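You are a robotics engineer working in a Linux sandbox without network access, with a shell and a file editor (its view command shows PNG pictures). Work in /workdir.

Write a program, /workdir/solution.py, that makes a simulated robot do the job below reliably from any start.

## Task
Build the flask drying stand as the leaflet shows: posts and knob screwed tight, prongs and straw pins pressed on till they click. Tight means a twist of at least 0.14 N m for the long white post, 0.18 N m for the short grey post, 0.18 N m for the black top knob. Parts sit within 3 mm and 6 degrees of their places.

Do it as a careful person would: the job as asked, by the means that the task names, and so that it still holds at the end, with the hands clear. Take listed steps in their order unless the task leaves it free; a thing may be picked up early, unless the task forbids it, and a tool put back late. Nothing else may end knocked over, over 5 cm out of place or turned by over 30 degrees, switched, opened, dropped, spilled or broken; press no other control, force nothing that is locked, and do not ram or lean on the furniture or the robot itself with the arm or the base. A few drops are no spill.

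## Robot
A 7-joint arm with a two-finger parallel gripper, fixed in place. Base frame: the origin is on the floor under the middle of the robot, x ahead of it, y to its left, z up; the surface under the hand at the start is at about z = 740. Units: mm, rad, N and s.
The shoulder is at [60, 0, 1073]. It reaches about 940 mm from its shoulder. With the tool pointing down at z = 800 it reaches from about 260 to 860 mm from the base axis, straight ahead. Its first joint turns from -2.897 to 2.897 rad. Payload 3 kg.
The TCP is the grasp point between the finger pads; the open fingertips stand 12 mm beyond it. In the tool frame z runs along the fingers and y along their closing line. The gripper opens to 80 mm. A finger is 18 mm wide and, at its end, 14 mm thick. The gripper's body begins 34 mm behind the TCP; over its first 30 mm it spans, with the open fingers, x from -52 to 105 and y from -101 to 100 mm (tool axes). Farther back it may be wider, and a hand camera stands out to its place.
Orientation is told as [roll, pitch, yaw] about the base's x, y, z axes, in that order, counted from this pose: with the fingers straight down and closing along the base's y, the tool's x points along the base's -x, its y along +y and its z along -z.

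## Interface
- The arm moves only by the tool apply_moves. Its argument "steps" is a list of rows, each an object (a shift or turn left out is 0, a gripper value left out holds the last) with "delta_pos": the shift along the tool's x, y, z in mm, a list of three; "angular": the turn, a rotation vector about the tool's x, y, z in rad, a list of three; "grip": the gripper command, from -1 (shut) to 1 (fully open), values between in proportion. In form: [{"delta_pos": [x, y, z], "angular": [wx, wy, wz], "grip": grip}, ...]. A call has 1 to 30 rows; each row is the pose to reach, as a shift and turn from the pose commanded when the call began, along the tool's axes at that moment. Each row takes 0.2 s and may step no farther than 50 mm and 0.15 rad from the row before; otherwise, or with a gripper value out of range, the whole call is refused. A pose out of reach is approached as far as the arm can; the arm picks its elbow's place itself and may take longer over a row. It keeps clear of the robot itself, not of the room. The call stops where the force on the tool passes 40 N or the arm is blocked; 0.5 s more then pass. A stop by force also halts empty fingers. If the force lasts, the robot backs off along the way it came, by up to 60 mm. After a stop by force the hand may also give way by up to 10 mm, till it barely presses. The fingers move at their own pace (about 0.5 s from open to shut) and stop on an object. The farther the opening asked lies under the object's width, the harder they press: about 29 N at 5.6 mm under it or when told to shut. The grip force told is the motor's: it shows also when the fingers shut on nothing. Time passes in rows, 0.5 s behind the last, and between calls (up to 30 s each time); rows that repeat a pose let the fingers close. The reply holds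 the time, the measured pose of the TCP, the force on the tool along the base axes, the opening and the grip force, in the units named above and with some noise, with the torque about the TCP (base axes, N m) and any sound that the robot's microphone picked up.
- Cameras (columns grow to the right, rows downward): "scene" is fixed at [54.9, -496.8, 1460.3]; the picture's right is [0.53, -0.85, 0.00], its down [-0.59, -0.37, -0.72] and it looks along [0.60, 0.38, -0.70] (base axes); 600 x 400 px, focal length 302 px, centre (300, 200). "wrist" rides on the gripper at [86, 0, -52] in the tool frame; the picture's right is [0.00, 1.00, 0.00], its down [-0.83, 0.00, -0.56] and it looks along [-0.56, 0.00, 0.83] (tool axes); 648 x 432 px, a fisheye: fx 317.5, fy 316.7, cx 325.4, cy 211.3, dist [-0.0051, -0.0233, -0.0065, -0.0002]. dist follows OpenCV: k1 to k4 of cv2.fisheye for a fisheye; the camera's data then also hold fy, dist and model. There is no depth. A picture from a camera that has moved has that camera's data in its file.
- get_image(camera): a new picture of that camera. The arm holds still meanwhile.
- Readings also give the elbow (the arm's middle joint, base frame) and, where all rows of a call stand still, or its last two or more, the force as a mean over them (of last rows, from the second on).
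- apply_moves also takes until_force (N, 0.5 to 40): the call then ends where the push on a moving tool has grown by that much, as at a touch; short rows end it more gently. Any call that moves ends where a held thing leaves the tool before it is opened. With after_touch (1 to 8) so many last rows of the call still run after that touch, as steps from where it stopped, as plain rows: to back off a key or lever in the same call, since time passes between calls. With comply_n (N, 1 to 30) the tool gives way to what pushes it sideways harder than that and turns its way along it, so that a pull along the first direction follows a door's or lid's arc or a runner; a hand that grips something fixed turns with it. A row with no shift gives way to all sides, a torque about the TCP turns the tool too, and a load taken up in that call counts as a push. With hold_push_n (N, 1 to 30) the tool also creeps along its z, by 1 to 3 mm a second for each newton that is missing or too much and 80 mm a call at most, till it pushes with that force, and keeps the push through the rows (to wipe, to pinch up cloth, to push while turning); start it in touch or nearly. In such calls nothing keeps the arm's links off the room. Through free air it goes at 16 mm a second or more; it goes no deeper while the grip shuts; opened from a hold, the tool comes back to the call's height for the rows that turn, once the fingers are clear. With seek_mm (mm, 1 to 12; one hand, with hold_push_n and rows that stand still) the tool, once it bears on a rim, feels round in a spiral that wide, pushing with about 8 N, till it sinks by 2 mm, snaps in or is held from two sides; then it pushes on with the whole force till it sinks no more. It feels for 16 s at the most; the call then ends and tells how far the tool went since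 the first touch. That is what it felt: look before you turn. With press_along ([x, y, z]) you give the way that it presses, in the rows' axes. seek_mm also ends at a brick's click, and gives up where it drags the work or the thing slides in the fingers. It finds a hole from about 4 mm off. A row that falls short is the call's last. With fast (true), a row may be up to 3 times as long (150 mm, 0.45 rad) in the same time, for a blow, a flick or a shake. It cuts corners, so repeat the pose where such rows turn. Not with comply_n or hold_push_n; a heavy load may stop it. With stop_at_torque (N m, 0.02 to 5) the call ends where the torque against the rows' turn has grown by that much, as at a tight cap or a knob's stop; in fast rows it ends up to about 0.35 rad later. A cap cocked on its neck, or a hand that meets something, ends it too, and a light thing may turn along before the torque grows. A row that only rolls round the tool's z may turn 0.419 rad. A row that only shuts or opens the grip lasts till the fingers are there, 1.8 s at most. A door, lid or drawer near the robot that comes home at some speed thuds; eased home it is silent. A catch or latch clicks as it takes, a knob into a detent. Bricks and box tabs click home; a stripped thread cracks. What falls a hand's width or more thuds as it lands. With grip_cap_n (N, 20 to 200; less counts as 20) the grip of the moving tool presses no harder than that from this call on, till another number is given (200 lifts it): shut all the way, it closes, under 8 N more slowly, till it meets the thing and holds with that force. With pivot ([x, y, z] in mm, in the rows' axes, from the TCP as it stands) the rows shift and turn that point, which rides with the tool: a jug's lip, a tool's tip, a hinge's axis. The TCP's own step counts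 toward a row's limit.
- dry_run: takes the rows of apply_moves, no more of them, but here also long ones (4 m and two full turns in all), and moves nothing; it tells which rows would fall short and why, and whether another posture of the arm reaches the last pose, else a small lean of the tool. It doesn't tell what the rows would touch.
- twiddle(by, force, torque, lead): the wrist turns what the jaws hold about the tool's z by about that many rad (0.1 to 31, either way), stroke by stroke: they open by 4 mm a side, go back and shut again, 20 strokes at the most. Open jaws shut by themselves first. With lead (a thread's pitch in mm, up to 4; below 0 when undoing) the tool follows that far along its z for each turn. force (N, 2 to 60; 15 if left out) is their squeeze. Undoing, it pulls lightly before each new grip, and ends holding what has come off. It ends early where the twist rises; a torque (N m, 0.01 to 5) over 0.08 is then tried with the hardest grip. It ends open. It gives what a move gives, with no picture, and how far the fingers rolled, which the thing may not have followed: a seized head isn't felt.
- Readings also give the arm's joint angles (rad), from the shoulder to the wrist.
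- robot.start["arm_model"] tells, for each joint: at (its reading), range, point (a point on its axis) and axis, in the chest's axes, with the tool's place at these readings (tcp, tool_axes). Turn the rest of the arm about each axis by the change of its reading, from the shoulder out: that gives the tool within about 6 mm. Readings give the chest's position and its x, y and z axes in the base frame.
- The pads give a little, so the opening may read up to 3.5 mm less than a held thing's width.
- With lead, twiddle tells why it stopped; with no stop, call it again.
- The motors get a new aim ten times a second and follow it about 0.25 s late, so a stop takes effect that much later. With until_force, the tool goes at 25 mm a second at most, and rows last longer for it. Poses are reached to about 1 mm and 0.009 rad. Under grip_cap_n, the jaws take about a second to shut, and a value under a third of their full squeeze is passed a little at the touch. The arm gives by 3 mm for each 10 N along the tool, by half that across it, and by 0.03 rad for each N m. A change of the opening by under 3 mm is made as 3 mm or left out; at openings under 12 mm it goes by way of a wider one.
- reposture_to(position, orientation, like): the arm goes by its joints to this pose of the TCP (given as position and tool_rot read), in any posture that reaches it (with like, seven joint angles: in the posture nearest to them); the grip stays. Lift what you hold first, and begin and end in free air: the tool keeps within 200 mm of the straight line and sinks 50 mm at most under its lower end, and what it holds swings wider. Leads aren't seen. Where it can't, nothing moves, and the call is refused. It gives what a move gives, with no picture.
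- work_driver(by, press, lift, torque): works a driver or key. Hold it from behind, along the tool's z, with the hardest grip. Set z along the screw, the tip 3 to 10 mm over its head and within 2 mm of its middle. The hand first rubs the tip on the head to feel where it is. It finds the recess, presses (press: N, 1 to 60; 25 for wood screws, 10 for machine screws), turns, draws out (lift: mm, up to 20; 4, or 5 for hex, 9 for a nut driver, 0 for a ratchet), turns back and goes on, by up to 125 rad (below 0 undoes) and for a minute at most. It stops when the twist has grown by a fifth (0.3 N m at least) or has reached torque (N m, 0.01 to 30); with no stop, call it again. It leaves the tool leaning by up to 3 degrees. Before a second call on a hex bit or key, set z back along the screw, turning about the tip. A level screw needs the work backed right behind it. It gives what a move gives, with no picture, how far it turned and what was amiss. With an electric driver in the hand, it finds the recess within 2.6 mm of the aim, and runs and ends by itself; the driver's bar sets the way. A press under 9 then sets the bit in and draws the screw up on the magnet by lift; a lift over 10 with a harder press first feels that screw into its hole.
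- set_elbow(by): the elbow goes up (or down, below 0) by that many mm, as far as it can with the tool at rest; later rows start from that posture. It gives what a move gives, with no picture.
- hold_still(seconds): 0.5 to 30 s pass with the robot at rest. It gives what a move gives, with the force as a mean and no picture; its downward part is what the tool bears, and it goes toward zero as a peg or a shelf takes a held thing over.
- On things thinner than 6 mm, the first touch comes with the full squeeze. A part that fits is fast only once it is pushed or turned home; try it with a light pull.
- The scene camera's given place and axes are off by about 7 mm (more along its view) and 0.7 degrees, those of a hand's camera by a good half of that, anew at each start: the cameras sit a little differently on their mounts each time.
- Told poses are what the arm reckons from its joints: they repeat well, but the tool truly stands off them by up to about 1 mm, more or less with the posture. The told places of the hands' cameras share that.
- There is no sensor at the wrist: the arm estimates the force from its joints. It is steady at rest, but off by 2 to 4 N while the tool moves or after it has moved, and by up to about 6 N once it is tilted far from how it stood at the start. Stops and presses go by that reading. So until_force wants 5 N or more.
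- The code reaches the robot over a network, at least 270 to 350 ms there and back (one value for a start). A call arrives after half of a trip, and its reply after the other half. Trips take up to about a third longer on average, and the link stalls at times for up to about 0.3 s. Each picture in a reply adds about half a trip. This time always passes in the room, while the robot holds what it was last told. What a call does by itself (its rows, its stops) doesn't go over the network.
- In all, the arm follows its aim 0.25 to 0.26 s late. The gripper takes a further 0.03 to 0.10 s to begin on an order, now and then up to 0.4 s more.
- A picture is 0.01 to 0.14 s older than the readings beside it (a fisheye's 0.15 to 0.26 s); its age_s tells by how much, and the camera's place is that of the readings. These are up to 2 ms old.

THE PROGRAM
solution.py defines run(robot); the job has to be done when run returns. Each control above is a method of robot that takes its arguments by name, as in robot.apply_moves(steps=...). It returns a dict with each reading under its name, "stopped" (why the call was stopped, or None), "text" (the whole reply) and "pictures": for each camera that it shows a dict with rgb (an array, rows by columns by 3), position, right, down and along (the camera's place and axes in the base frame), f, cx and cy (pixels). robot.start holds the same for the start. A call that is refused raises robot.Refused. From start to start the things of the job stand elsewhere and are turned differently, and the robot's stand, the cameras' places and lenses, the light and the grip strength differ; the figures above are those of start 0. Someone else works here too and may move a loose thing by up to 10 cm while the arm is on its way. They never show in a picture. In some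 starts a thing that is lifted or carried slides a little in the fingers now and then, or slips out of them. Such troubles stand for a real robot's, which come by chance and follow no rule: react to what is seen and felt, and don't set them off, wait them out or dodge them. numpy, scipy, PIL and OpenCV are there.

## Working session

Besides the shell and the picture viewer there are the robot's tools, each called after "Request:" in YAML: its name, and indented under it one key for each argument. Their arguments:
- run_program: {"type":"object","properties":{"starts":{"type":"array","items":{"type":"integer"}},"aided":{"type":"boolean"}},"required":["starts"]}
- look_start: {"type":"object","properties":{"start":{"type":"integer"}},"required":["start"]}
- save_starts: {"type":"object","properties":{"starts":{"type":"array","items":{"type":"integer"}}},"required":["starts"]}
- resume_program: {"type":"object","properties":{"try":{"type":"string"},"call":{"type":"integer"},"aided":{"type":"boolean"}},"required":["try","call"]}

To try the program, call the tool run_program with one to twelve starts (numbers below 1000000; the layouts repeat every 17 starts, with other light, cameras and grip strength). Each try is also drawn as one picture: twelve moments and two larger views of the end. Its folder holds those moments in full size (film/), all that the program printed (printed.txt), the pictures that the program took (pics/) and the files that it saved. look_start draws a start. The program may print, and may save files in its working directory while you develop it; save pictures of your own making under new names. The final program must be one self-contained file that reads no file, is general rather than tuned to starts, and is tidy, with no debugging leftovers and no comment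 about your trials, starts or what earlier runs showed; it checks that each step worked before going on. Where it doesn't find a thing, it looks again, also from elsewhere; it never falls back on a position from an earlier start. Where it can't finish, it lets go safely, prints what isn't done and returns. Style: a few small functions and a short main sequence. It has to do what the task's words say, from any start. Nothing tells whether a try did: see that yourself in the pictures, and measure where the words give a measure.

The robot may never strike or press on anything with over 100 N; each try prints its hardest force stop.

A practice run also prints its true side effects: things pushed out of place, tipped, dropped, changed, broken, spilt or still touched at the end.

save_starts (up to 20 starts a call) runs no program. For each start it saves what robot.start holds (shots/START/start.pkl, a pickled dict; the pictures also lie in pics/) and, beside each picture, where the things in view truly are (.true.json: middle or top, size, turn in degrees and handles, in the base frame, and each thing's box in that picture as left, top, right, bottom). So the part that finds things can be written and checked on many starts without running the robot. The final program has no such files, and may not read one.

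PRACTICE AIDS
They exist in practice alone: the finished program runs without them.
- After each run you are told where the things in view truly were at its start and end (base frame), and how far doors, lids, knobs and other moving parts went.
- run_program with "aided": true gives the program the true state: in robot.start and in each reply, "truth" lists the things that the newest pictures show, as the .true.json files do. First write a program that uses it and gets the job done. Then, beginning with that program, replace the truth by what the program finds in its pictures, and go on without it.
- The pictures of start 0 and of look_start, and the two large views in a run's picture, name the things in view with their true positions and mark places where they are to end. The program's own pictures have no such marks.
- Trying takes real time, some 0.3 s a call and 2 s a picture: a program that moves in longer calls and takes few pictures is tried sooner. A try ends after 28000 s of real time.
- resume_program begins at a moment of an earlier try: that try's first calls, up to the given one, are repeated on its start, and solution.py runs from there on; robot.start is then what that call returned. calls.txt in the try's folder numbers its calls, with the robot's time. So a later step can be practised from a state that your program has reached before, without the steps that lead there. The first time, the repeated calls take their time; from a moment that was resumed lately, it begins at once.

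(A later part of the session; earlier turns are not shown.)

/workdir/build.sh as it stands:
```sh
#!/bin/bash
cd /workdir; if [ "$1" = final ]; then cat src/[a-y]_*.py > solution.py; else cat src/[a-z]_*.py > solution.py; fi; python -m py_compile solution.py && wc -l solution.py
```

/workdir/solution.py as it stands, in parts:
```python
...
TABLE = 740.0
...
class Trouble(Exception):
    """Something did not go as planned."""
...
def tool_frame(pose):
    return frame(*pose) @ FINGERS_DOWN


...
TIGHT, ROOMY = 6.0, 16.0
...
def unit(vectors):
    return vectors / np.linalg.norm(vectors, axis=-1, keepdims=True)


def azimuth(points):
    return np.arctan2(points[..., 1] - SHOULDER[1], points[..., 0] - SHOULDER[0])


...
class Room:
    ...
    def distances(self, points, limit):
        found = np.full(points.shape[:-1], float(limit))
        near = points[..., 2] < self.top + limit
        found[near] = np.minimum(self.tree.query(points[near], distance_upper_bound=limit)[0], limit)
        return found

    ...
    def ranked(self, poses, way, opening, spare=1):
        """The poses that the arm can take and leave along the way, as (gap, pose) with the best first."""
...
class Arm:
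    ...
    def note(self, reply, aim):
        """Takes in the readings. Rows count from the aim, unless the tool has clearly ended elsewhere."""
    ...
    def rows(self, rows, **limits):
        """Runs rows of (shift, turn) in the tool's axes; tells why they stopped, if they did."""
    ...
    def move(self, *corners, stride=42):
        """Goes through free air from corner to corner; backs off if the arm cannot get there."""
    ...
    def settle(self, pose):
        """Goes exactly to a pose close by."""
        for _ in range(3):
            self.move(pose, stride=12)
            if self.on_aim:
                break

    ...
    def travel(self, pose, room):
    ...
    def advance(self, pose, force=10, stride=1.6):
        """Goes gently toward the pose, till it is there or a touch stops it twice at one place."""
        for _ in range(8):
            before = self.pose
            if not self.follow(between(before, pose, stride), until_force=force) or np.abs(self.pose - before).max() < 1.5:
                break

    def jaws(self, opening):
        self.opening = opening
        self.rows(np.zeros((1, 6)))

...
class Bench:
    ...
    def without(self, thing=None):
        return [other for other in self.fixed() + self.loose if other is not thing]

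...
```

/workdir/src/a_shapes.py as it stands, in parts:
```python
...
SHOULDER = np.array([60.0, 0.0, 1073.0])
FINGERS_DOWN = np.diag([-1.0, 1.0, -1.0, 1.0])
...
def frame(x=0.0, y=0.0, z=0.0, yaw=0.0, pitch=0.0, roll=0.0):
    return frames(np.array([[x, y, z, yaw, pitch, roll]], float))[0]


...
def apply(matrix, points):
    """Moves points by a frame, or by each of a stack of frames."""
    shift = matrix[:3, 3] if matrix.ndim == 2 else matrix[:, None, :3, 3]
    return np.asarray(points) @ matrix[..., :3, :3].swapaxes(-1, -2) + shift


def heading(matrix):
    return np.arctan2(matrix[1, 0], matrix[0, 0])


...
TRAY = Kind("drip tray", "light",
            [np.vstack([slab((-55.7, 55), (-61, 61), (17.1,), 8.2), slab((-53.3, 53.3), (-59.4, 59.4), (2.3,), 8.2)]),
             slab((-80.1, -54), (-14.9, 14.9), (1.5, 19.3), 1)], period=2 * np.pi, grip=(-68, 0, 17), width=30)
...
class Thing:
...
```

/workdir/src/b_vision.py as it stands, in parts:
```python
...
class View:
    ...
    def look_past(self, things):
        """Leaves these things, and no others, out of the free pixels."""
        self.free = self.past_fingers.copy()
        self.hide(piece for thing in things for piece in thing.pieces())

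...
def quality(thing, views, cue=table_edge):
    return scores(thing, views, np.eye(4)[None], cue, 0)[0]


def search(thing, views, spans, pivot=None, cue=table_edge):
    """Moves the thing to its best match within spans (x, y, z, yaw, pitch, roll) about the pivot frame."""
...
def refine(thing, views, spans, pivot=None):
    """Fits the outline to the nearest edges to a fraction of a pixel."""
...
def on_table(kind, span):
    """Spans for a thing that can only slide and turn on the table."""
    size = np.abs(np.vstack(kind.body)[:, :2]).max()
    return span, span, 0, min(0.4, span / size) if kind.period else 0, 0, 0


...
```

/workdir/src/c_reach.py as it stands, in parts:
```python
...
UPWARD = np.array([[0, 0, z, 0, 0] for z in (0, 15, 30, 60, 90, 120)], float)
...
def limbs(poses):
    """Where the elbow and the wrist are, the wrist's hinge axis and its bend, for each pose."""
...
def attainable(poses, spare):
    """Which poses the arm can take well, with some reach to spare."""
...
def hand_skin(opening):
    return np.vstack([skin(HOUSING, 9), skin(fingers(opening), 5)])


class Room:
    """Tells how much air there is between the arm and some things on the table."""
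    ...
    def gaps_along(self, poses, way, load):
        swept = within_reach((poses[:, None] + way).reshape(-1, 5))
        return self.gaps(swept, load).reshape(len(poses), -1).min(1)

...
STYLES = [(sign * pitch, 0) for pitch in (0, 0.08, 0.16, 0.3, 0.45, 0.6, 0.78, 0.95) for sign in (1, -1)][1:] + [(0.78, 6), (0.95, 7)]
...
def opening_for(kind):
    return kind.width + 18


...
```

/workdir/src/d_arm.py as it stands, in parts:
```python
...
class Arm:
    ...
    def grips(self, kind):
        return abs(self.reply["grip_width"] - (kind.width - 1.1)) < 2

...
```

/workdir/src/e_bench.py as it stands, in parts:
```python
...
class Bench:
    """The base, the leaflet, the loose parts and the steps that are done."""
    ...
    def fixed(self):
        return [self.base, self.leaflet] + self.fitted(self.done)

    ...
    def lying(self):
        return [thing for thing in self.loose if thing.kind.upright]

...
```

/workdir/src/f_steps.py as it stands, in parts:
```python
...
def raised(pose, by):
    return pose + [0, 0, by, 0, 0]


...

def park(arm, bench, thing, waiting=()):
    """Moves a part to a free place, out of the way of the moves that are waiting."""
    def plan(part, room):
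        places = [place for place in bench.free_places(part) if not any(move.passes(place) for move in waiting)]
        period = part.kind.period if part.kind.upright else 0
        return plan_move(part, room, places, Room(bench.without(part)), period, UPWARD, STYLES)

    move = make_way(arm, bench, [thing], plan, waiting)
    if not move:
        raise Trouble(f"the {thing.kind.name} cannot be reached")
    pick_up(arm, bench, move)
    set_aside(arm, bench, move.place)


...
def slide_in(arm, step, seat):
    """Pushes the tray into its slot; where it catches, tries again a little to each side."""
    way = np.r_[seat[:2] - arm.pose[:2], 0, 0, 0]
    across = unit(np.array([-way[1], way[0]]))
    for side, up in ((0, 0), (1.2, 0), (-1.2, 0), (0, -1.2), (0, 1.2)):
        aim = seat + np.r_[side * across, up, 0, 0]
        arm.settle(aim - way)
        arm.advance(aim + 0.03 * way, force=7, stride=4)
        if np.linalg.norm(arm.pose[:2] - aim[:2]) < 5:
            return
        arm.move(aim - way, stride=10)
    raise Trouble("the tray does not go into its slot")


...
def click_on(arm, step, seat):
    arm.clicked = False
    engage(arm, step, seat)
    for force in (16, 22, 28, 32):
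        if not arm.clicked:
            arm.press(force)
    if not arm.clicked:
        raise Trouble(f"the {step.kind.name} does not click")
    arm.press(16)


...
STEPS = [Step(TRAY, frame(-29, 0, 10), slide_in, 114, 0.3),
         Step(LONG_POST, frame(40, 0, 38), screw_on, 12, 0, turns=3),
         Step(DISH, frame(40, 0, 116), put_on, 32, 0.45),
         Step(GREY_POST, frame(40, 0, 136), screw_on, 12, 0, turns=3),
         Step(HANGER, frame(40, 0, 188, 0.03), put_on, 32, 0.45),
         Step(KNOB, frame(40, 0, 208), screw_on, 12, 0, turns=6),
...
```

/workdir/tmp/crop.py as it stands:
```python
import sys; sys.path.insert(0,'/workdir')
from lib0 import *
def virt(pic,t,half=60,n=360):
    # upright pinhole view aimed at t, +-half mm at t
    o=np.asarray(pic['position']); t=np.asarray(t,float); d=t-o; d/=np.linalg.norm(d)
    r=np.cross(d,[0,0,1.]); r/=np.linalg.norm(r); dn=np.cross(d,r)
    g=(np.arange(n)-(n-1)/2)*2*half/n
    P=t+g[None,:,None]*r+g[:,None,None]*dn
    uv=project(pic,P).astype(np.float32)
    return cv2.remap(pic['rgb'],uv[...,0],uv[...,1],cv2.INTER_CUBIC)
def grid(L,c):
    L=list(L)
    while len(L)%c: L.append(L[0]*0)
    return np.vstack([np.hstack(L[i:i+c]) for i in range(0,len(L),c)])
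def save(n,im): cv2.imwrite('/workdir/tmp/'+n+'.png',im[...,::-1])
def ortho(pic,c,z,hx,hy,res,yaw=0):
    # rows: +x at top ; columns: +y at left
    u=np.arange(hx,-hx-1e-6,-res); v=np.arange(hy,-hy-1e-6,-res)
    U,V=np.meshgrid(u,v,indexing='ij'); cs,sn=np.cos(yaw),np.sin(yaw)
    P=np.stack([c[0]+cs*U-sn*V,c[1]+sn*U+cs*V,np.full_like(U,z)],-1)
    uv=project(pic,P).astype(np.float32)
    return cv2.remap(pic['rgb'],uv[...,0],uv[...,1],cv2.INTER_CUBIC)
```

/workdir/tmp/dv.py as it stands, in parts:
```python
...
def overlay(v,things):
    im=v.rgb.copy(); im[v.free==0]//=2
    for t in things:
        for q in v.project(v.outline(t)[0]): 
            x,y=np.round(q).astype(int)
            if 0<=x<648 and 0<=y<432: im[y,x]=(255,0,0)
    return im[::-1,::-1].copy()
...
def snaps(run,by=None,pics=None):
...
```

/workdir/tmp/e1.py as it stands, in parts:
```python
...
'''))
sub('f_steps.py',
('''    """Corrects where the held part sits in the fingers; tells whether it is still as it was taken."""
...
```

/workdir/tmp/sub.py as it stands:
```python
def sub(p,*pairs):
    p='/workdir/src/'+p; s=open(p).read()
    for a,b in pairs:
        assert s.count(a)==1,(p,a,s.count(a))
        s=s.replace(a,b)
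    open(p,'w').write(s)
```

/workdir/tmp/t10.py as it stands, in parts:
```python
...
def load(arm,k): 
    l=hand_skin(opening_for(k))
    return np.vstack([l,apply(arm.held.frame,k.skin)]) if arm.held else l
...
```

```bash
cd /workdir; W=170 tmp/before 032_start64 "prong slipped" 10 | sed -E 's/ j \[[^]]*\]//';  W=170 tmp/before 032_start64 "cannot be reached" 42 | grep -v "apply\|pic$" | sed -E 's/ j \[[^]]*\]//'; W=170 tmp/before 032_start64 "does not go into" 32 | sed -E 's/ j \[[^]]*\]//' | grep -v "pic$\|> see"
```

```text
[ 668 p128 t1366.7] apply 5 [804.3 366.9 903.3] [-0. 0.17 -3.03] F [-2. -2. 2.] Tz 0.14 w 30.1 
[ 669 p129 t1366.7] pic
[ 669 p129 t1366.7] < target [805.69 367.63 740. ] 0.0
[ 670 p129 t1368.9] apply 4 [805.8 368.2 870.4] [-0. 0.16 -3.03] F [-1. -2. 1.] Tz -0.01 w 30.1 
[ 671 p129 t1370.1] apply 2 [805.9 368.2 858.8] [-0. 0.17 -3.03] F [-0. -1. 3.] Tz 0.11 w 30.1 
[ 672 p129 t1371.3] apply 1 [805.9 368.1 858.9] [-0. 0.17 -3.03] F [-0. -1. 3.] Tz 0.1 w 11.1 
[ 673 p129 t1372.8] apply 3 [806.1 367.9 873.4] [-0. 0.17 -3.03] F [-0. -2. -2.] Tz -0.02 w 11.1 
[ 673 p129 t1372.8] < fetch 0.9626161511699141 [-19.74 0.35 116.24]
[ 673 p129 t1372.8] > line_up 
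[ 674 p129 t1374.7] apply 22 [804.4 357.1 939.5] [-0. 0.17 3.12] F [-0. -2. 1.] Tz -0.04 w 0.0 stopped in row 5: the held thing l
[ 674 p129 t1374.7] ! line_up the flask prong slipped out of the fingers
[ 674 p129 t1374.7] ! carry_out the flask prong slipped out of the fingers
[ 667 p128 t1364.3] < target [805.62 367.84 740. ] 0.0
[ 669 p129 t1366.7] < target [805.69 367.63 740. ] 0.0
[ 673 p129 t1372.8] < fetch 0.9626161511699141 [-19.74 0.35 116.24]
[ 673 p129 t1372.8] > line_up 
[ 674 p129 t1374.7] ! line_up the flask prong slipped out of the fingers
[ 674 p129 t1374.7] ! carry_out the flask prong slipped out of the fingers
[ 674 p129 t1374.7] > recover 
[ 676 p129 t1377.5] > take_stock 
[ 691 p135 t1403.9] < base [724.7 80.15 740. ] -0.00020742236381904194 leaflet [903.99 80.87 740. ] mount [-1.02 2.41 1.53 -0.01 0.01 0. ] [0. 0. 0.99]
[ 691 p135 t1403.9] < prong tip [ 550.44 -162.8 740. ] 0.0
[ 691 p135 t1403.9] < prong tip [ 552.79 -263.95 740. ] 0.0
[ 691 p135 t1403.9] < prong tip [626.18 336.3 740. ] 0.0
[ 691 p135 t1403.9] < prong tip [ 746.28 -104.2 740. ] 0.0
[ 691 p135 t1403.9] < flask prong [592.21 -82.74 740. ] 0.0
[ 691 p135 t1403.9] < flask prong LYING [782.97 397.59 740. ] -0.92
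[ 691 p135 t1403.9] < flask prong [623.09 434.7 740. ] 0.0
[ 691 p135 t1403.9] > stand_up 
[ 691 p135 t1403.9] ! stand_up the flask prong cannot be reached
[ 691 p135 t1403.9] > recover 
[ 124 p 38 t 322.0] apply 15 [507.3 79.7 890.7] [0.01 0. 0. ] F [-2. 0. 1.] Tz 0.06 w 29.2 
[ 125 p 39 t 322.0] < see_held True [-67.1 -0.34 17.47]
[ 126 p 39 t 325.4] apply 10 [510.2 80. 768.3] [0.01 0. 0. ] F [-2. -2. 1.] Tz 0.13 w 29.2 
[ 127 p 40 t 325.4] < see_held True [-66.59 0.35 17.48]
[ 128 p 40 t 327.2] apply 2 [511. 79.4 768.3] [ 0.01 0. -0.01] F [-2. -1. 0.] Tz 0.07 w 29.2 
[ 128 p 40 t 327.2] < line_up [628.56 79.65 767.61 0. 0. ] [-66.59 0.35 17.48]
[ 128 p 40 t 327.2] < base [724.11 80.1 740. ] 0.0016
[ 129 p 40 t 328.4] apply 2 [510.9 79.4 768.3] [ 0.01 0. -0.01] F [-2. -1. 0.] Tz 0.07 w 29.2 
[ 130 p 40 t 330.2] apply 22 {'until_force': 7} [520.8 79.3 767.8] [ 0.01 0. -0. ] F [-4. -2. -0.] Tz 0.11 w 29.2 TOUCH5 
[ 131 p 40 t 331.5] apply 22 {'until_force': 7} [520.7 79. 767.7] [ 0.01 0. -0. ] F [-3. -2. -0.] Tz 0.03 w 29.2 TOUCH2 
[ 132 p 40 t 332.7] apply 2 [511. 79.3 767.6] [ 0.01 0. -0.01] F [-1. -3. -1.] Tz 0.09 w 29.2 
[ 133 p 40 t 334.0] apply 2 [512. 79.9 768.5] [ 0.01 0. -0.01] F [-1. -2. -1.] Tz -0.02 w 29.2 
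[ 134 p 40 t 335.2] apply 2 [510.2 80. 768.3] [ 0.01 0. -0.01] F [-1. -2. -0.] Tz 0.04 w 29.2 
[ 135 p 40 t 336.9] apply 22 {'until_force': 7} [519.7 79.2 768.1] [ 0.01 0. -0.01] F [-2. -1. -1.] Tz 0.01 w 29.2 TOUCH5 
[ 136 p 40 t 338.2] apply 22 {'until_force': 7} [520.4 79. 767.9] [ 0. 0. -0.01] F [-2. -0. -1.] Tz -0.04 w 29.2 TOUCH2 
[ 137 p 40 t 339.4] apply 2 [511.2 81. 767.6] [-0. 0.01 -0.01] F [-2. -2. -1.] Tz 0.13 w 29.2 
[ 138 p 40 t 340.6] apply 2 [510.8 78.8 769.1] [-0. 0.01 -0.01] F [-2. -0. -2.] Tz 0.04 w 29.2 
[ 139 p 40 t 342.4] apply 22 {'until_force': 7} [520.1 79.1 769.3] [-0. 0.01 -0.02] F [-4. -1. 0.] Tz -0.02 w 29.2 TOUCH5 
[ 140 p 40 t 343.7] apply 22 {'until_force': 7} [520.2 79.9 769.7] [-0. 0.01 -0.02] F [-2. -1. -0.] Tz 0.01 w 29.2 TOUCH2 
[ 141 p 40 t 344.9] apply 2 [511.2 78.3 769. ] [0. 0. 0.] F [-1. -2. 0.] Tz -0.12 w 29.2 
[ 142 p 40 t 346.1] apply 2 [510.9 80. 767.7] [0. 0. 0.] F [-2. -1. -0.] Tz -0.12 w 29.2 
[ 143 p 40 t 347.9] apply 22 {'until_force': 7} [521.2 80.2 767.4] [ 0. 0. -0.] F [-4. -0. -0.] Tz -0.04 w 29.2 TOUCH5 
[ 144 p 40 t 349.2] apply 22 {'until_force': 7} [521.1 79.7 768.1] [ 0. 0. -0.] F [-3. 0. 0.] Tz -0.08 w 29.2 TOUCH2 
[ 145 p 40 t 350.6] apply 3 [511.6 79.6 767.9] [0. 0. 0.] F [-2. 0. -0.] Tz -0.06 w 29.2 
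[ 146 p 40 t 351.9] apply 2 [511.5 79.7 770. ] [0. 0. 0.] F [-2. -0. -1.] Tz -0.01 w 29.2 
[ 147 p 40 t 353.7] apply 22 {'until_force': 7} [521.9 80.3 770.6] [ 0. 0. -0.] F [-5. -1. 1.] Tz 0.12 w 29.2 TOUCH5 
[ 148 p 40 t 354.9] apply 22 {'until_force': 7} [521.9 80.4 770.5] [ 0. 0. -0.] F [-5. -0. 1.] Tz -0.05 w 29.2 TOUCH2 
[ 149 p 40 t 356.3] apply 3 [511.5 80.1 771.2] [0. 0. 0.] F [-2. -2. 0.] Tz -0.04 w 29.2 
[ 149 p 40 t 356.3] ! carry_out the tray does not go into its slot
[ 149 p 40 t 356.3] > recover 
```

```bash
cd /workdir; W=170 tmp/lg 032_start60 "carry_out (12" 44 | sed -E 's/ j \[[^]]*\]//' | grep -v "> see" | head -36; cd tmp; cat > t50.py <<'E'
from dv import *
s=list(snaps('032_start64',pics=[136]))[0]
b=Bench(); b.base,b.leaflet=s['fixed'][:2]; b.done=STEPS[:s['done']]; b.loose=s['loose']
t=b.lying()[0]; room=Room(b.fixed()); print(t.at,heading(t.frame),apply(t.frame,t.kind.grip))
for st in STYLES+[(-0.5,0)]:
    P=grips(t,st,heading(t.frame)+np.pi*np.arange(-2,3)); g=room.gaps_along(P,UPWARD,hand_skin(opening_for(t.kind))); span=np.linalg.norm(limbs(P)[1]-SHOULDER,axis=1)
    print(st,[(round(p[3],1),round(x),round(y),bool(a)) for p,x,y,a in zip(P,g,span,attainable(P,1)) if -1.3<p[3]<3.9])
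E
python t50.py
```

```text
[ 526 p 85 t 941.9] > carry_out (12, 'flask prong')
[ 526 p 85 t 941.9] > fetch 
[ 526 p 85 t 941.9] > pick_up ('flask prong', ([429.62, 155.95, 740. ]), (0, 0), ([429.62, 155.95, 858. , 0.4 , 0. ]), ([680. , -6.73, 896. , -0.36, 0. ]), 25)
[ 527 p 85 t 943.8] apply 1 [ 679.6 -232.5 950.7] [-0. 0.01 0.33] F [-0. -0. -1.] Tz 0.21 w 30.2 
[ 528 p 85 t 947.9] apply 16 [431.3 157.8 980.1] [-0. 0.01 0.39] F [ 0. 0. -0.] Tz 0.18 w 30.2 
[ 529 p 86 t 947.9] pic
[ 529 p 86 t 947.9] < target [431.02 155.11 740. ] 0.0
[ 530 p 86 t 950.3] apply 5 [429.9 154.9 904.6] [-0. 0.01 0.39] F [-1. -1. -1.] Tz 0.09 w 30.2 
[ 531 p 87 t 950.3] pic
[ 531 p 87 t 950.3] < target [431.26 154.67 740. ] 0.0
[ 532 p 87 t 952.6] apply 4 [431.2 153.9 872.2] [-0. 0.01 0.39] F [ 1. -1. -1.] Tz 0.21 w 30.2 
[ 533 p 87 t 954.0] apply 3 [431.7 153.5 860.2] [-0. 0.01 0.39] F [-0. -0. -1.] Tz 0.14 w 30.2 
[ 534 p 87 t 955.3] apply 2 [431.5 155. 860.4] [-0. 0.01 0.39] F [-0. -1. 0.] Tz 0.22 w 30.2 
[ 535 p 87 t 956.6] apply 1 [431.5 155. 860.4] [-0. 0.01 0.4 ] F [ 0. -1. -0.] Tz 0.06 w 11.3 
[ 536 p 87 t 958.0] apply 3 [431.4 154.9 874.6] [-0. 0.01 0.4 ] F [ 0. 0. -1.] Tz 0.16 w 11.3 
[ 536 p 87 t 958.0] < fetch -0.35991541797483795 [ -0.25 0.35 118.7 ]
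[ 536 p 87 t 958.0] > line_up 
[ 537 p 87 t 961.7] apply 14 [679.8 -7.8 940.5] [-0.01 0.01 -0.36] F [-0. -0. -2.] Tz 0.09 w 11.2 
[ 538 p 88 t 961.7] pic
[ 538 p 88 t 961.7] < see_held True [ 0.06 0.06 118.85]
[ 539 p 88 t 963.9] apply 3 [679.1 -7. 915.3] [-0.01 0.01 -0.36] F [-0. -1. -1.] Tz 0.24 w 11.2 
[ 540 p 89 t 963.9] pic
[ 540 p 89 t 963.9] < see_held True [ -0.07 -0.14 118.78]
[ 541 p 89 t 965.9] apply 2 [679.2 -7.1 915.5] [-0.01 0.01 -0.36] F [-0. -1. -1.] Tz 0.23 w 11.2 
[ 541 p 89 t 965.9] < line_up [679.82 -6.57 896.78 -0.36 0.01] [ -0.07 -0.14 118.78]
[ 541 p 89 t 965.9] < base [ 724.69 -118.35 740. ] 0.0036
[ 541 p 89 t 965.9] > engage 
[ 542 p 89 t 968.1] apply 12 {'until_force': 10} [679.8 -7.9 912.2] [-0.01 0.01 -0.36] F [0. 0. 2.] Tz 0.13 w 11.2 TOUCH7 
[ 543 p 89 t 970.2] apply 10 {'until_force': 10} [680.1 -8.4 912.3] [-0. 0.02 -0.37] F [0. 0. 0.] Tz 0.08 w 11.2 TOUCH6 
[ 544 p 89 t 971.7] apply 3 [679.4 -7.8 914.3] [-0. 0.02 -0.37] F [ 0. -1. -2.] Tz -0.01 w 11.2 
[ 545 p 89 t 973.0] apply 2 [678.3 -5.5 914.6] [-0. 0.02 -0.37] F [ 1. -1. -0.] Tz 0.11 w 11.2 
[ 546 p 89 t 975.3] apply 12 {'until_force': 10} [678.6 -4.7 912.4] [-0. 0.02 -0.38] F [-0. -0. -0.] Tz 0.21 w 11.2 TOUCH7 
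[ 547 p 89 t 977.2] apply 10 {'until_force': 10} [677.5 -5.1 912.4] [-0.01 0.02 -0.37] F [-1. -1. 1.] Tz 0.13 w 11.2 TOUCH5 
[ 548 p 89 t 978.7] apply 3 [677.4 -4.4 914.6] [ 0. 0.01 -0.36] F [ 0. -1. -2.] Tz 0.18 w 11.2 
[ 549 p 89 t 979.9] apply 2 [679.5 -7.2 914.6] [ 0. 0.01 -0.36] F [1. 0. 0.] Tz 0.2 w 11.2 
[ 550 p 89 t 982.1] apply 12 {'until_force': 10} [680.2 -6.6 912.3] [ 0. 0.01 -0.36] F [ 0. -0. 1.] Tz 0.13 w 11.2 TOUCH7 
[782.97 397.59 740.  ] -0.9173109943793526 [755.76 433.12 751.74]
(0, 0) [(np.float64(-0.9), 25, 740, False), (np.float64(2.2), 25, 740, False)]
(0.08, 0) [(np.float64(-0.9), 25, 742, False), (np.float64(2.2), 25, 739, False)]
(-0.08, 0) [(np.float64(-0.9), 25, 739, False), (np.float64(2.2), 25, 742, False)]
(0.16, 0) [(np.float64(-0.9), 25, 744, False), (np.float64(2.2), 25, 738, False)]
(-0.16, 0) [(np.float64(-0.9), 25, 738, False), (np.float64(2.2), 25, 744, False)]
(0.3, 0) [(np.float64(-0.9), 25, 749, False), (np.float64(2.2), 25, 738, False)]
(-0.3, 0) [(np.float64(-0.9), 25, 738, False), (np.float64(2.2), 25, 749, False)]
(0.45, 0) [(np.float64(-0.9), 25, 755, False), (np.float64(2.2), 25, 739, False)]
(-0.45, 0) [(np.float64(-0.9), 25, 739, False), (np.float64(2.2), 25, 755, False)]
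(0.6, 0) [(np.float64(-0.9), 25, 763, False), (np.float64(2.2), 25, 742, False)]
(-0.6, 0) [(np.float64(-0.9), 25, 742, False), (np.float64(2.2), 25, 763, False)]
(0.78, 0) [(np.float64(-0.9), 12, 775, False), (np.float64(2.2), 25, 748, False)]
(-0.78, 0) [(np.float64(-0.9), 0, 748, False), (np.float64(2.2), 0, 775, False)]
(0.95, 0) [(np.float64(-0.9), -7, 787, False), (np.float64(2.2), 0, 756, False)]
(-0.95, 0) [(np.float64(-0.9), 0, 756, False), (np.float64(2.2), 0, 787, False)]
(0.78, 6) [(np.float64(-0.9), 9, 777, False), (np.float64(2.2), 25, 749, False)]
(0.95, 7) [(np.float64(-0.9), -11, 789, False), (np.float64(2.2), 0, 757, False)]
(-0.5, 0) [(np.float64(-0.9), 25, 740, False), (np.float64(2.2), 25, 758, False)]
```

```bash
cd /workdir/tmp; cat > t51.py <<'E'
from dv import *
ims=[]
for run in ['032_start64','031_start47','032_start54','032_start55','032_start56','032_start59','032_start62','032_start65']:
  for s in snaps(run,by=('line_up',)):
    if s['held'].kind is not TRAY: break
    v=s['view']; v.look_past([]); h=Thing(TRAY,s['tool']@s['held'].frame); about=frame(*s['tool'][:3,3],heading(s['tool']@FINGERS_DOWN))
    search(h,[v],on_table(TRAY,3),about,any_edge)
    for _ in range(2): refine(h,[v],(2,1,2,0.03,0.03,0.01),about)
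    e=Rotation.from_matrix(h.frame[:3,:3]).as_euler('ZYX'); b=np.linalg.inv(s['fixed'][0].frame)
    print(run,s['pic'],'tool z',s['tool'][2,3].round(1),'ypr',e.round(3),'front',apply(b@h.frame,[55,0,0]),'back',apply(b@h.frame,[-68,0,0]),round(quality(h,[v],any_edge),2))
    if run=='032_start64' and s['tool'][2,3]<800: ims.append(overlay(v,[h,s['fixed'][0]]))
save('a',np.hstack([cv2.resize(i[:300,130:520],None,fx=1.5,fy=1.5) for i in ims]))
E
python t51.py
```

```text
032_start64 39 tool z 889.7 ypr [ 0.01 -0.    0.01] front [-95.38   0.31 132.92] back [-218.38   -0.22  132.75] 0.88
032_start64 40 tool z 767.3 ypr [0.   0.07 0.01] front [-93.48   0.93   1.52] back [-216.2     0.63    9.75] 0.95
032_start64 56 tool z 889.8 ypr [ 0.    0.08 -0.  ] front [-92.25   0.75 122.13] back [-214.82    0.55  132.41] 0.87
032_start64 66 tool z 889.6 ypr [-0.01  0.    0.01] front [-91.32   0.02 132.31] back [-214.32    0.48  132.68] 0.88
032_start64 67 tool z 766.7 ypr [ 0. -0. -0.] front [-91.89   1.26  10.  ] back [-214.89    0.7     9.78] 0.93
031_start47 25 tool z 890.4 ypr [-0.   -0.    0.01] front [-89.3   -0.07 132.63] back [-212.3    -0.1   132.15] 0.8
031_start47 26 tool z 766.8 ypr [ 0.    0.02 -0.  ] front [-91.34   0.16   6.47] back [-214.32   -0.3     8.67] 0.92
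031_start47 36 tool z 889.2 ypr [ 0.01 -0.    0.01] front [-92.55   1.82 131.61] back [-215.54    0.32  131.32] 0.81
031_start47 37 tool z 766.1 ypr [ 0.01 -0.    0.01] front [-91.5    1.34   9.37] back [-214.49    0.41    8.86] 0.94
032_start54 33 tool z 889.8 ypr [ 0.01  0.   -0.01] front [-92.93  -0.21 132.15] back [-215.92   -1.51  132.47] 0.95
032_start54 34 tool z 766.7 ypr [0.01 0.   0.  ] front [-93.81   0.37   9.4 ] back [-216.81   -0.53    9.54] 0.97
032_start55 25 tool z 890.4 ypr [-0.    0.   -0.01] front [-93.41  -1.44 133.14] back [-216.41   -1.27  133.42] 0.94
032_start55 26 tool z 767.3 ypr [0.01 0.   0.  ] front [-92.15   0.18   9.99] back [-215.15   -0.52   10.3 ] 0.97
032_start56 34 tool z 889.8 ypr [ 0.01  0.   -0.  ] front [-93.79   0.8  132.69] back [-216.78   -0.17  133.13] 0.86
032_start56 35 tool z 766.1 ypr [ 0. -0. -0.] front [-92.63   0.28   9.57] back [-215.63    0.14    9.18] 0.94
032_start59 22 tool z 890.2 ypr [-0.   -0.01 -0.  ] front [-88.82   0.16 133.87] back [-211.82    0.47  132.39] 0.84
032_start59 23 tool z 767.1 ypr [-0.01 -0.03 -0.  ] front [-90.83  -1.06  12.74] back [-213.79   -0.26    9.69] 0.93
032_start62 39 tool z 890.8 ypr [-0.01 -0.   -0.  ] front [-92.24  -2.71 134.31] back [-215.23   -1.09  133.93] 0.87
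032_start62 40 tool z 767.3 ypr [-0.   -0.01 -0.  ] front [-90.62   0.17  11.1 ] back [-213.62    0.71   10.46] 0.94
032_start65 33 tool z 889.8 ypr [ 0.    0.   -0.01] front [-92.28  -1.22 133.28] back [-215.28   -1.49  133.62] 0.95
032_start65 34 tool z 766.2 ypr [ 0.  0. -0.] front [-92.26  -0.36   9.71] back [-215.26   -0.49   10.12] 0.98
```

View /workdir/tmp/a.png

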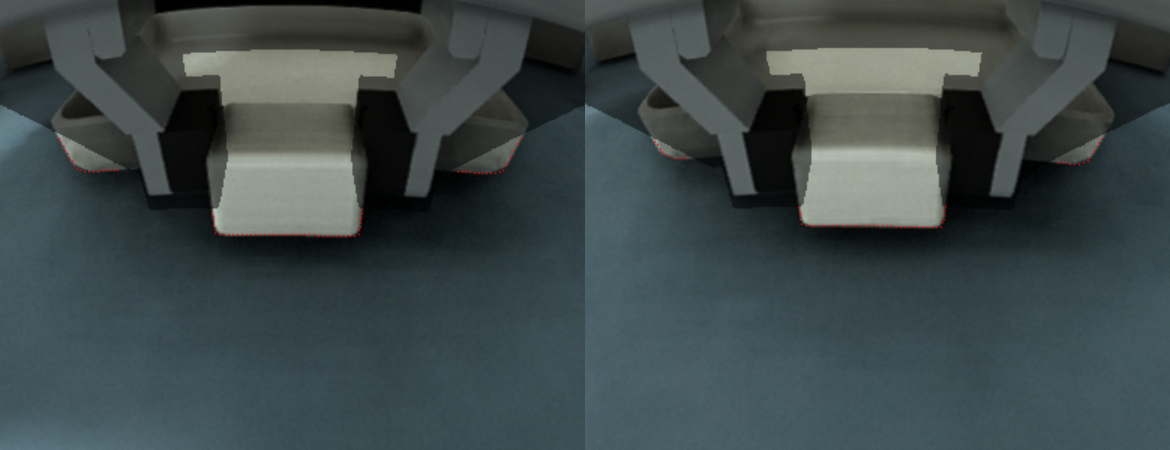

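```bash
cd /workdir/tmp; python - <<'E'
from sub import sub
sub('f_steps.py',('''    """Pushes the tray into its slot; where it catches, tries again a little to each side."""
    way = np.r_[seat[:2] - arm.pose[:2], 0, 0, 0]
    across = unit(np.array([-way[1], way[0]]))
    for side, up in ((0, 0), (1.2, 0), (-1.2, 0), (0, -1.2), (0, 1.2)):
        aim = seat + np.r_[side * across, up, 0, 0]
        arm.settle(aim - way)
        arm.advance(aim + 0.03 * way, force=7, stride=4)
        if np.linalg.norm(arm.pose[:2] - aim[:2]) < 5:
            return
        arm.move(aim - way, stride=10)
''','''    """Pushes the tray into its slot; where it catches, tries again from higher up, as it may droop, or from one side."""
    way = np.r_[seat[:2] - arm.pose[:2], 0, 0, 0]
    across = unit(np.array([-way[1], way[0]]))
    for side, up in ((0, 0), (0, 3), (0, 6), (0, 9), (1.5, 0), (-1.5, 0), (0, -2.5)):
        entry = seat - way + np.r_[side * across, up, 0, 0]
        arm.settle(entry)
        arm.advance(seat + 0.03 * way, force=7, stride=4)
        if np.linalg.norm(arm.pose[:2] - seat[:2]) < 5:
            return
        arm.move(entry, stride=10)
'''),
('for force in (16, 22, 28, 32):','for force in (16, 22, 26, 30):'),
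('''def park(arm, bench, thing, waiting=()):
''','''def rake_in(arm, bench, thing):
    """Draws a fallen part toward the robot with the shut fingers, if there is room for that."""
    room, points = Room(bench.without(thing)), apply(thing.frame, thing.kind.skin)
    for outward in azimuth(thing.at) + np.array([0, 0.5, -0.5, 1, -1]):
        way = np.array([np.cos(outward), np.sin(outward), 0, 0, 0])
        start = np.r_[points.mean(0)[:2], TABLE + 18, outward + np.pi, 0] + (thing.kind.width + 25) * way
        starts = np.array([start + [0, 0, 0, 0, pitch] for pitch in (0.16, 0.3, 0.45, 0.6, 0.78)])
        stroke = np.outer((-40, -80, -120), way)
        found = room.ranked(starts, np.vstack([UPWARD, stroke]), 0)
        if found and room.distances(points + stroke[:, None, :3], 25).min() > TIGHT:
            arm.jaws(0)
            arm.travel(raised(found[0][1], 50), Room(bench.without()))
            arm.advance(found[0][1], stride=4)
            arm.advance(found[0][1] + stroke[-1], stride=4)
            return


def park(arm, bench, thing, waiting=()):
'''),
('''    if not move:
        raise Trouble(f"the {thing.kind.name} cannot be reached")
''','''    if not move:
        if thing.kind.upright:
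            rake_in(arm, bench, thing)
        raise Trouble(f"the {thing.kind.name} cannot be picked up where it was found")
'''))
E
cd ..; cat > tmp/x2.py <<'E'
def build(arm, bench):
    import pickle
    arm.mount, arm.offset = np.array([-1.02,2.41,1.53,-0.01,0.01,0]), np.array([0,0,0.99]); arm.opening=0.
    arm.note(arm.reply, np.eye(4))
    slide_in(arm, STEPS[0], np.array([628.56,79.65,767.61,0,0])); arm.jaws(48); arm.move(raised(arm.pose,55),stride=20)
def withdraw(arm,bench): pass
E
./build.sh; cat tmp/x2.py >> solution.py
```

```text
1360 solution.py
```

Request:
resume_program:
  try: "032_start64"
  call: 128

```text
start 64: the program ran to its end; ended at 358 s after 18 calls; force stops 0; side effects: none; picture: runs/033_start64/film.png
truly, at the start (base frame, mm): white drip tray middle [357.0, 454.0, 750.0], turned 133.0 degrees; green prong tip middle [604.0, 57.0, 752.0], turned 149.0 degrees; green prong tip middle [627.0, 337.0, 752.0], turned -63.0 degrees; green prong tip middle [747.0, -104.0, 752.0], turned -69.0 degrees; green prong tip middle [553.0, -264.0, 752.0], turned -32.0 degrees; brush cup middle [565.0, 531.0, 776.0], turned -121.0 degrees; green lid dish middle [478.0, 147.0, 750.0], turned 163.0 degrees; seal hanger middle [534.0, -375.0, 750.0], turned 10.0 degrees; flask prong middle [807.0, 368.0, 809.0], turned -168.0 degrees; flask prong middle [771.0, 288.0, 809.0], turned 45.0 degrees; flask prong middle [680.0, -170.0, 809.0], turned -80.0 degrees; flask prong middle [593.0, -82.0, 809.0], turned -99.0 degrees; straw pin middle [603.0, 231.0, 790.0], turned -94.0 degrees; straw pin middle [853.0, 298.0, 790.0], turned -86.0 degrees; long white post middle [854.0, 6.0, 795.0], turned 26.0 degrees; short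 grey post middle [832.0, -381.0, 782.0], turned -99.0 degrees
truly, at the end (base frame, mm): white drip tray middle [681.0, 79.0, 758.0], turned -90.0 degrees; green prong tip middle [551.0, -162.0, 752.0], turned -118.0 degrees; green prong tip middle [627.0, 337.0, 752.0], turned -63.0 degrees; green prong tip middle [747.0, -104.0, 752.0], turned -69.0 degrees; brush cup middle [565.0, 531.0, 776.0], turned -121.0 degrees; green lid dish middle [458.0, 244.0, 750.0], turned 168.0 degrees; flask prong middle [807.0, 368.0, 809.0], turned -168.0 degrees; flask prong middle [771.0, 288.0, 809.0], turned 45.0 degrees; flask prong middle [680.0, -170.0, 809.0], turned -80.0 degrees; flask prong middle [593.0, -82.0, 809.0], turned -99.0 degrees; straw pin middle [603.0, 231.0, 790.0], turned -94.0 degrees; straw pin middle [853.0, 298.0, 790.0], turned -86.0 degrees; long white post middle [854.0, 6.0, 795.0], turned 26.0 degrees; short grey post middle [832.0, -381.0, 782.0], turned -99.0 degrees; black top knob middle [457.0, -110.0, 751.0], turned 142.0 degrees; drying stand base middle [725.0, 80.0, 766.0], turned -90.0 degrees
Not done: drip tray, long white post, lid dish, short grey post, seal hanger, top knob, brush cup, straw pin, straw pin, flask prong, flask prong, flask prong, flask prong, prong tip, prong tip, prong tip, prong tip.
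```

```bash
cd /workdir; sed -E 's/ +/ /g; s/ j \[[^]]*\]//; s/stopped in row ([0-9]+): the force on the tool changed.*as the tool got/TOUCH\1/' runs/033_start64/log.txt | cut -c1-140; python - <<'E'
import json,glob
for s in (64,13,47):
    for f in glob.glob(f'/workdir/shots/{s}/pics/*scene.true.json')[:1]:
        d=json.load(open(f)); print(s,[x for x in (d if isinstance(d,list) else d.get('things',d)) if 'base' in str(x.get('name'))or 'tray' in str(x.get('name'))])
E
ls start0/pics; grep -o '"[a-z_]*"' start0/pics/000_scene.json | sort -u | tr '\n' ' '
```

```text
[ 1 p 0 t 328.4] apply 2 [510.6 79.5 768.2] [ 0. -0. 0.] F [-2. -1. 0.] Tz 0.07 w 29.2 
[ 2 p 0 t 330.2] apply 22 {'until_force': 7} [520.6 79.7 767.9] [ 0. -0. 0.] F [-4. -1. -0.] Tz -0.01 w 29.2 TOUCH5 
[ 3 p 0 t 331.5] apply 22 {'until_force': 7} [520.6 79.7 767.7] [ 0. -0. 0.] F [-3. -1. -0.] Tz -0.1 w 29.2 TOUCH2 
[ 4 p 0 t 332.7] apply 2 [511.3 79.9 767.4] [ 0. -0. 0.] F [-0. -2. -0.] Tz 0.12 w 29.2 
[ 5 p 0 t 333.9] apply 2 [511.4 79.9 771.7] [ 0. -0. 0.] F [-2. -2. -1.] Tz -0.14 w 29.2 
[ 6 p 0 t 335.7] apply 22 {'until_force': 7} [520.8 80.6 771.1] [-0.01 -0.01 0.01] F [-4. -2. -1.] Tz -0.01 w 29.2 TOUCH5 
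[ 7 p 0 t 337.0] apply 22 {'until_force': 7} [521.3 80.9 772.1] [-0.01 -0.01 0.01] F [-4. -2. -2.] Tz -0.19 w 29.2 TOUCH2 
[ 8 p 0 t 338.4] apply 3 [511.1 79.8 771.4] [ 0. -0.01 0.02] F [-0. -0. -1.] Tz -0.06 w 29.2 
[ 9 p 0 t 339.7] apply 2 [511.1 79.6 773.8] [0. 0. 0.] F [-2. -0. -0.] Tz -0.09 w 29.2 
[ 10 p 0 t 341.6] apply 22 {'until_force': 7} [521.9 78.7 772.2] [0. 0. 0.] F [-3. -2. -1.] Tz 0.04 w 29.2 TOUCH5 
[ 11 p 0 t 342.8] apply 22 {'until_force': 7} [521.9 78.7 772.1] [0. 0. 0.] F [-3. -1. -0.] Tz 0.11 w 29.2 TOUCH2 
[ 12 p 0 t 344.2] apply 3 [510.5 79.2 775.2] [-0.01 0.01 0. ] F [-1. -1. -1.] Tz 0.16 w 29.2 
[ 13 p 0 t 345.5] apply 2 [510.8 79.2 777.8] [-0.01 0.01 0. ] F [-2. -2. -2.] Tz -0.08 w 29.2 
[ 14 p 0 t 350.8] apply 22 {'until_force': 7} [596.6 79.7 772.8] [ 0. -0.01 0. ] F [-6. 1. 3.] Tz 0.01 w 29.2 
[ 15 p 0 t 353.5] apply 9 {'until_force': 7} [627.3 79.4 769.5] [-0. -0.01 0. ] F [-6. -1. 3.] Tz 0.2 w 29.2 TOUCH9 
[ 16 p 0 t 354.7] apply 2 {'until_force': 7} [627.2 79.4 769.4] [-0. -0.01 0. ] F [-4. -0. 2.] Tz 0.09 w 29.2 TOUCH2 
[ 17 p 0 t 355.9] apply 1 [627.2 79.1 769.1] [-0. -0. 0.] F [-3. -1. 2.] Tz -0.05 w 48.2 
[ 18 p 0 t 357.6] apply 4 [626.7 78.6 824.3] [-0. -0. 0.] F [-2. -3. 0.] Tz 0.01 w 48.2 
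[ 18 p 0 t 357.6] cpu 0.615549784
13 [{'name': 'white drip tray', 'centre': [357.0, 454.0, 750.0], 'size': [122.0, 135.0, 20.0], 'yaw': 133.0, 'tilt': 0, 'foot_top_z': [740.0, 760.0], 'box': [295, 240, 357, 303]}]
000_scene.json
000_scene.png
000_wrist.json
000_wrist.png
"age_s" "along" "cx" "cy" "down" "f" "position" "right" 
```

```bash
cd /workdir; for r in 031_start42 031_start50 032_start61 031_start46 032_start59 031_start43 032_start54 032_start55 032_start58; do echo $r; W=200 tmp/lg $r "< line_up" 9 | sed -E 's/ j \[[^]]*\]//; s/\[ *[0-9]+ p *[0-9]+ t *[0-9.]+\]//; s/\{.until_force.: 7\}//; s/Tz [-0-9.]+//' | grep -v "pic$\|carry\|fetch\|pick_up" | awk 'NR<=2 || /\[ ?(6[0-9][0-9])/' | cut -c1-100; done
```

```text
031_start42
 < line_up [627.49 80.92 767.07 -0. -0. ] [-67.27 0.12 17.21]
 < base [723.79 81.06 740. ] 0.0014
 apply 9  [626.1 80.5 767. ] [-0. -0. -0.] F [-2. -1. 0.]  w 29.6 TOUCH9 
 apply 2  [626.2 80.5 767. ] [-0. -0. -0.] F [-2. -1. -1.]  w 29.6 TOUCH2 
 apply 1 [626.1 80.5 767. ] [-0. -0. -0.] F [-1. -1. -1.]  w 48.4 
 apply 4 [626.2 79.9 822.1] [-0. -0. -0.] F [ 0. 0. -0.]  w 48.4 
031_start50
 < line_up [628.13 -19.76 767.66 -0.01 0. ] [-66.81 0.58 17.52]
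 < base [723.9 -19.87 740. ] 0.001
 apply 9  [626.8 -19.5 768.8] [-0. 0. -0.01] F [-2. -1. -1.]  w 29.4 TOUCH9 
 apply 2  [626.8 -19.3 768.8] [-0. 0. -0.01] F [-1. 1. -1.]  w 29.4 TOUCH2 
 apply 1 [626.8 -19.4 768.8] [-0. 0. -0.01] F [ 0. 0. -0.]  w 47.6 
 apply 4 [627. -18.5 824.3] [-0. 0. -0.01] F [-0. 0. -0.]  w 47.6 
032_start61
 < line_up [ 678.02 -219.95 767.71 -0. 0.08] [-67.88 0.04 12.53]
 < base [ 773.73 -220.03 740. ] 0.0017
 apply 22  [ 646.6 -220.5 768.5] [-0. 0.07 -0. ] F [-0. 1. -1.]  w 29.4 
 apply 9  [ 677.2 -220.2 767.8] [-0. 0.07 -0. ] F [ 0. -1. -1.]  w 29.4 TOUCH9 
 apply 2  [ 677.1 -220.6 768.2] [-0. 0.08 -0.01] F [ 0. -1. -1.]  w 29.4 TOUCH2 
 apply 1 [ 677.2 -220.6 768.2] [-0. 0.08 -0. ] F [ 1. -1. -1.]  w 48.3 
 apply 4 [ 677.5 -221.2 823. ] [-0. 0.08 -0. ] F [-0. -0. 0.]  w 48.3 
031_start46
 < line_up [626.29 79.92 767.26 0. -0. ] [-70.06 -0.31 17.26]
 < base [725.35 79.79 740. ] 0.0004
 apply 9  [623.9 79.4 767.4] [ 0. -0. 0.] F [-2. -1. -2.]  w 29.4 TOUCH9 
 apply 2  [623.9 79.4 767.2] [ 0. -0. 0.] F [-2. -1. -1.]  w 29.4 TOUCH2 
 apply 1 [624. 79.4 767.2] [ 0. -0. 0.] F [-1. -1. -1.]  w 48.3 
 apply 4 [623.8 78.6 822.3] [ 0. -0. 0.] F [-1. -1. -3.]  w 48.3 
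032_start59
 < line_up [626.88 80.27 767.06 0. 0. ] [-69.92 0.1 16.78]
 < base [725.73 80.52 740. ] 0.0011
 apply 9  [623.6 80.5 768.8] [-0. 0. -0.] F [-3. -0. -0.]  w 29.3 TOUCH9 
 apply 2  [623.7 80.7 768.7] [-0. 0. -0.] F [-3. -0. 0.]  w 29.3 TOUCH2 
 apply 1 [623.9 80.5 769.6] [-0. 0. -0.] F [-1. -0. 0.]  w 48.4 
 apply 4 [623.5 80.5 824.2] [-0. -0. -0.] F [-1. -0. -0.]  w 48.4 
031_start43
 < line_up [ 631. -119.53 766.79 0. -0. ] [-66.44 -0.07 16.79]
 < base [ 726.44 -119.55 740. ] 0.001
 apply 9  [ 629.8 -119.9 767.7] [ 0. -0. 0.] F [-2. 0. -1.]  w 29.4 TOUCH9 
 apply 2  [ 629.8 -119.8 767.4] [ 0. -0. 0.] F [-2. -1. -1.]  w 29.4 TOUCH2 
 apply 1 [ 629.8 -119.8 767.4] [ 0. -0. 0.] F [-1. -1. -0.]  w 48.2 
 apply 4 [ 629.5 -119.8 821.6] [ 0. -0. 0.] F [-2. -0. -1.]  w 48.2 
032_start54
 < line_up [628.77 -19.3 766.83 3.13 0. ] [66.4 0.33 16.96]
 < base [724.2 -20.54 740. ] -0.0008
 apply 9  [628.8 -19.8 768.9] [ 0. -0. 3.13] F [-2. 2. -2.]  w 29.6 TOUCH9 
 apply 1  [628.9 -19.9 768.3] [0. 0. 3.13] F [-2. 2. -3.]  w 29.6 TOUCH1 
 apply 1 [629.1 -19.8 768.8] [0. 0. 3.13] F [ 0. 1. -3.]  w 47.6 
 apply 4 [629. -20.5 823.9] [0. 0. 3.13] F [ 1. 1. -4.]  w 47.6 
032_start55
 < line_up [630.01 -18.57 767.17 3.14 0. ] [66.02 1.9 17.3 ]
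 < base [725.06 -20.38 740. ] 0.0009
 apply 9  [629.9 -18.7 768.4] [ 0. -0. 3.14] F [-2. -0. 0.]  w 29.0 TOUCH9 
 apply 1  [629.9 -18.8 768.5] [ 0. -0. 3.14] F [-2. -0. -0.]  w 29.0 TOUCH1 
 apply 1 [629.9 -18.7 768.6] [ 0. -0. 3.14] F [-1. -0. 0.]  w 48.3 
 apply 4 [630. -18.6 823.9] [ 0. -0. 3.14] F [-1. -0. -0.]  w 48.3 
032_start58
 < line_up [ 627.99 -119.8 767.14 0.01 0. ] [-66.88 -0.41 17.14]
 < base [ 723.87 -119.34 740. ] 0.0017
 apply 9  [ 629.4 -120. 768.6] [ 0. -0. 0.01] F [-2. -1. -1.]  w 29.2 TOUCH9 
 apply 1  [ 629.4 -120. 768.6] [ 0. -0. 0.01] F [-6. -0. -1.]  w 29.2 
 apply 1 [ 629.4 -120. 768.6] [ 0. -0. 0.01] F [-2. -1. 0.]  w 48.3 
 apply 4 [ 631.3 -120.1 823.7] [ 0. -0. 0.01] F [-1. 0. 1.]  w 48.3 
```

View /workdir/start0/pics/000_scene.png

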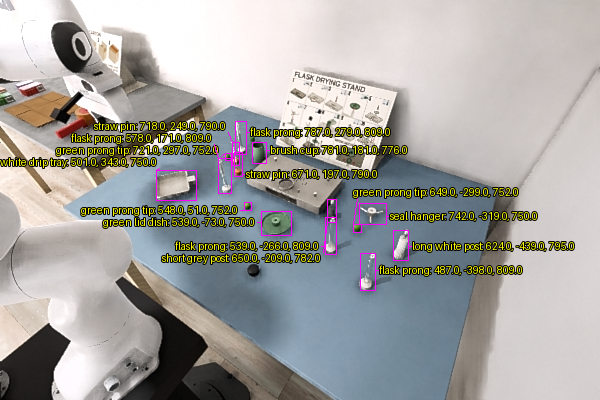

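```bash
cd /workdir; W=60 tmp/lg 031_start42 "< line_up" 6; cat > tmp/x3.py <<'E'
def build(arm, bench):
    arm.opening=0.
    arm.note(arm.reply, np.eye(4))
    p=arm.pose.copy()
    for dx in (1,2,3,4,5,6,4):
        arm.rows([np.r_[(np.linalg.inv(arm.aim)@tool_frame(p+[dx,0,0,0,0]))[:3,3],0,0,0]]*3)
    arm.jaws(48); arm.move(raised(arm.pose,55),stride=20)
def withdraw(arm,bench): pass
E
./build.sh; cat tmp/x3.py >> solution.py
```

```text
[ 70 p 23 t 159.2] < line_up [627.49 80.92 767.07 -0. -0. ] 
[ 70 p 23 t 159.2] < base [723.79 81.06 740. ] 0.0014
[ 71 p 23 t 164.5] apply 22 {'until_force': 7} [596.3 80.1 7
[ 72 p 23 t 167.3] apply 9 {'until_force': 7} [626.1 80.5 76
[ 73 p 23 t 168.8] apply 2 {'until_force': 7} [626.2 80.5 76
[ 74 p 23 t 170.1] apply 1 [626.1 80.5 767. ] [-0. -0. -0.] 
[ 75 p 23 t 171.8] apply 4 [626.2 79.9 822.1] [-0. -0. -0.] 
1360 solution.py
```

Request:
resume_program:
  try: "031_start42"
  call: 73

```text
start 42: the program ran to its end; ended at 183 s after 9 calls; force stops 0; side effects: none; picture: runs/034_start42/film.png
truly, at the start (base frame, mm): white drip tray middle [432.0, 141.0, 750.0], turned 68.0 degrees; green prong tip middle [693.0, 272.0, 752.0], turned 66.0 degrees; green prong tip middle [593.0, 458.0, 752.0], turned -8.0 degrees; green prong tip middle [554.0, -6.0, 752.0], turned -79.0 degrees; green prong tip middle [442.0, -45.0, 752.0], turned -87.0 degrees; brush cup middle [594.0, 363.0, 776.0], turned -86.0 degrees; green lid dish middle [555.0, -145.0, 750.0], turned -90.0 degrees; seal hanger middle [812.0, -329.0, 750.0], turned 69.0 degrees; flask prong middle [916.0, 308.0, 809.0], turned 107.0 degrees; flask prong middle [844.0, 336.0, 809.0], turned 1.0 degrees; flask prong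 middle [747.0, -202.0, 809.0], turned -92.0 degrees; flask prong middle [467.0, -184.0, 809.0], turned -64.0 degrees; straw pin middle [591.0, 253.0, 790.0], turned -97.0 degrees; straw pin middle [622.0, 301.0, 790.0], turned -95.0 degrees; long white post middle [523.0, -320.0, 795.0], turned -111.0 degrees; short grey post middle [716.0, -409.0, 782.0], turned -30.0 degrees
truly, at the end (base frame, mm): white drip tray middle [685.0, 80.0, 758.0], turned -90.0 degrees; green prong tip middle [693.0, 272.0, 752.0], turned 66.0 degrees; green prong tip middle [593.0, 458.0, 752.0], turned -8.0 degrees; green prong tip middle [554.0, -6.0, 752.0], turned -79.0 degrees; green prong tip middle [442.0, -45.0, 752.0], turned -87.0 degrees; brush cup middle [594.0, 363.0, 776.0], turned -86.0 degrees; green lid dish middle [555.0, -145.0, 750.0], turned -90.0 degrees; seal hanger middle [812.0, -329.0, 750.0], turned 69.0 degrees; flask prong middle [916.0, 308.0, 809.0], turned 107.0 degrees; flask prong middle [844.0, 336.0, 809.0], turned 1.0 degrees; flask prong middle [747.0, -202.0, 809.0], turned -92.0 degrees; flask prong middle [467.0, -184.0, 809.0], turned -64.0 degrees; straw pin middle [591.0, 253.0, 790.0], turned -97.0 degrees; straw pin middle [622.0, 301.0, 790.0], turned -95.0 degrees; long white post middle [523.0, -320.0, 795.0], turned -111.0 degrees; short grey post middle [716.0, -409.0, 782.0], turned -30.0 degrees
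Not done: drip tray, long white post, lid dish, short grey post, seal hanger, top knob, brush cup, straw pin, straw pin, flask prong, flask prong, flask prong, flask prong, prong tip, prong tip, prong tip, prong tip.
```

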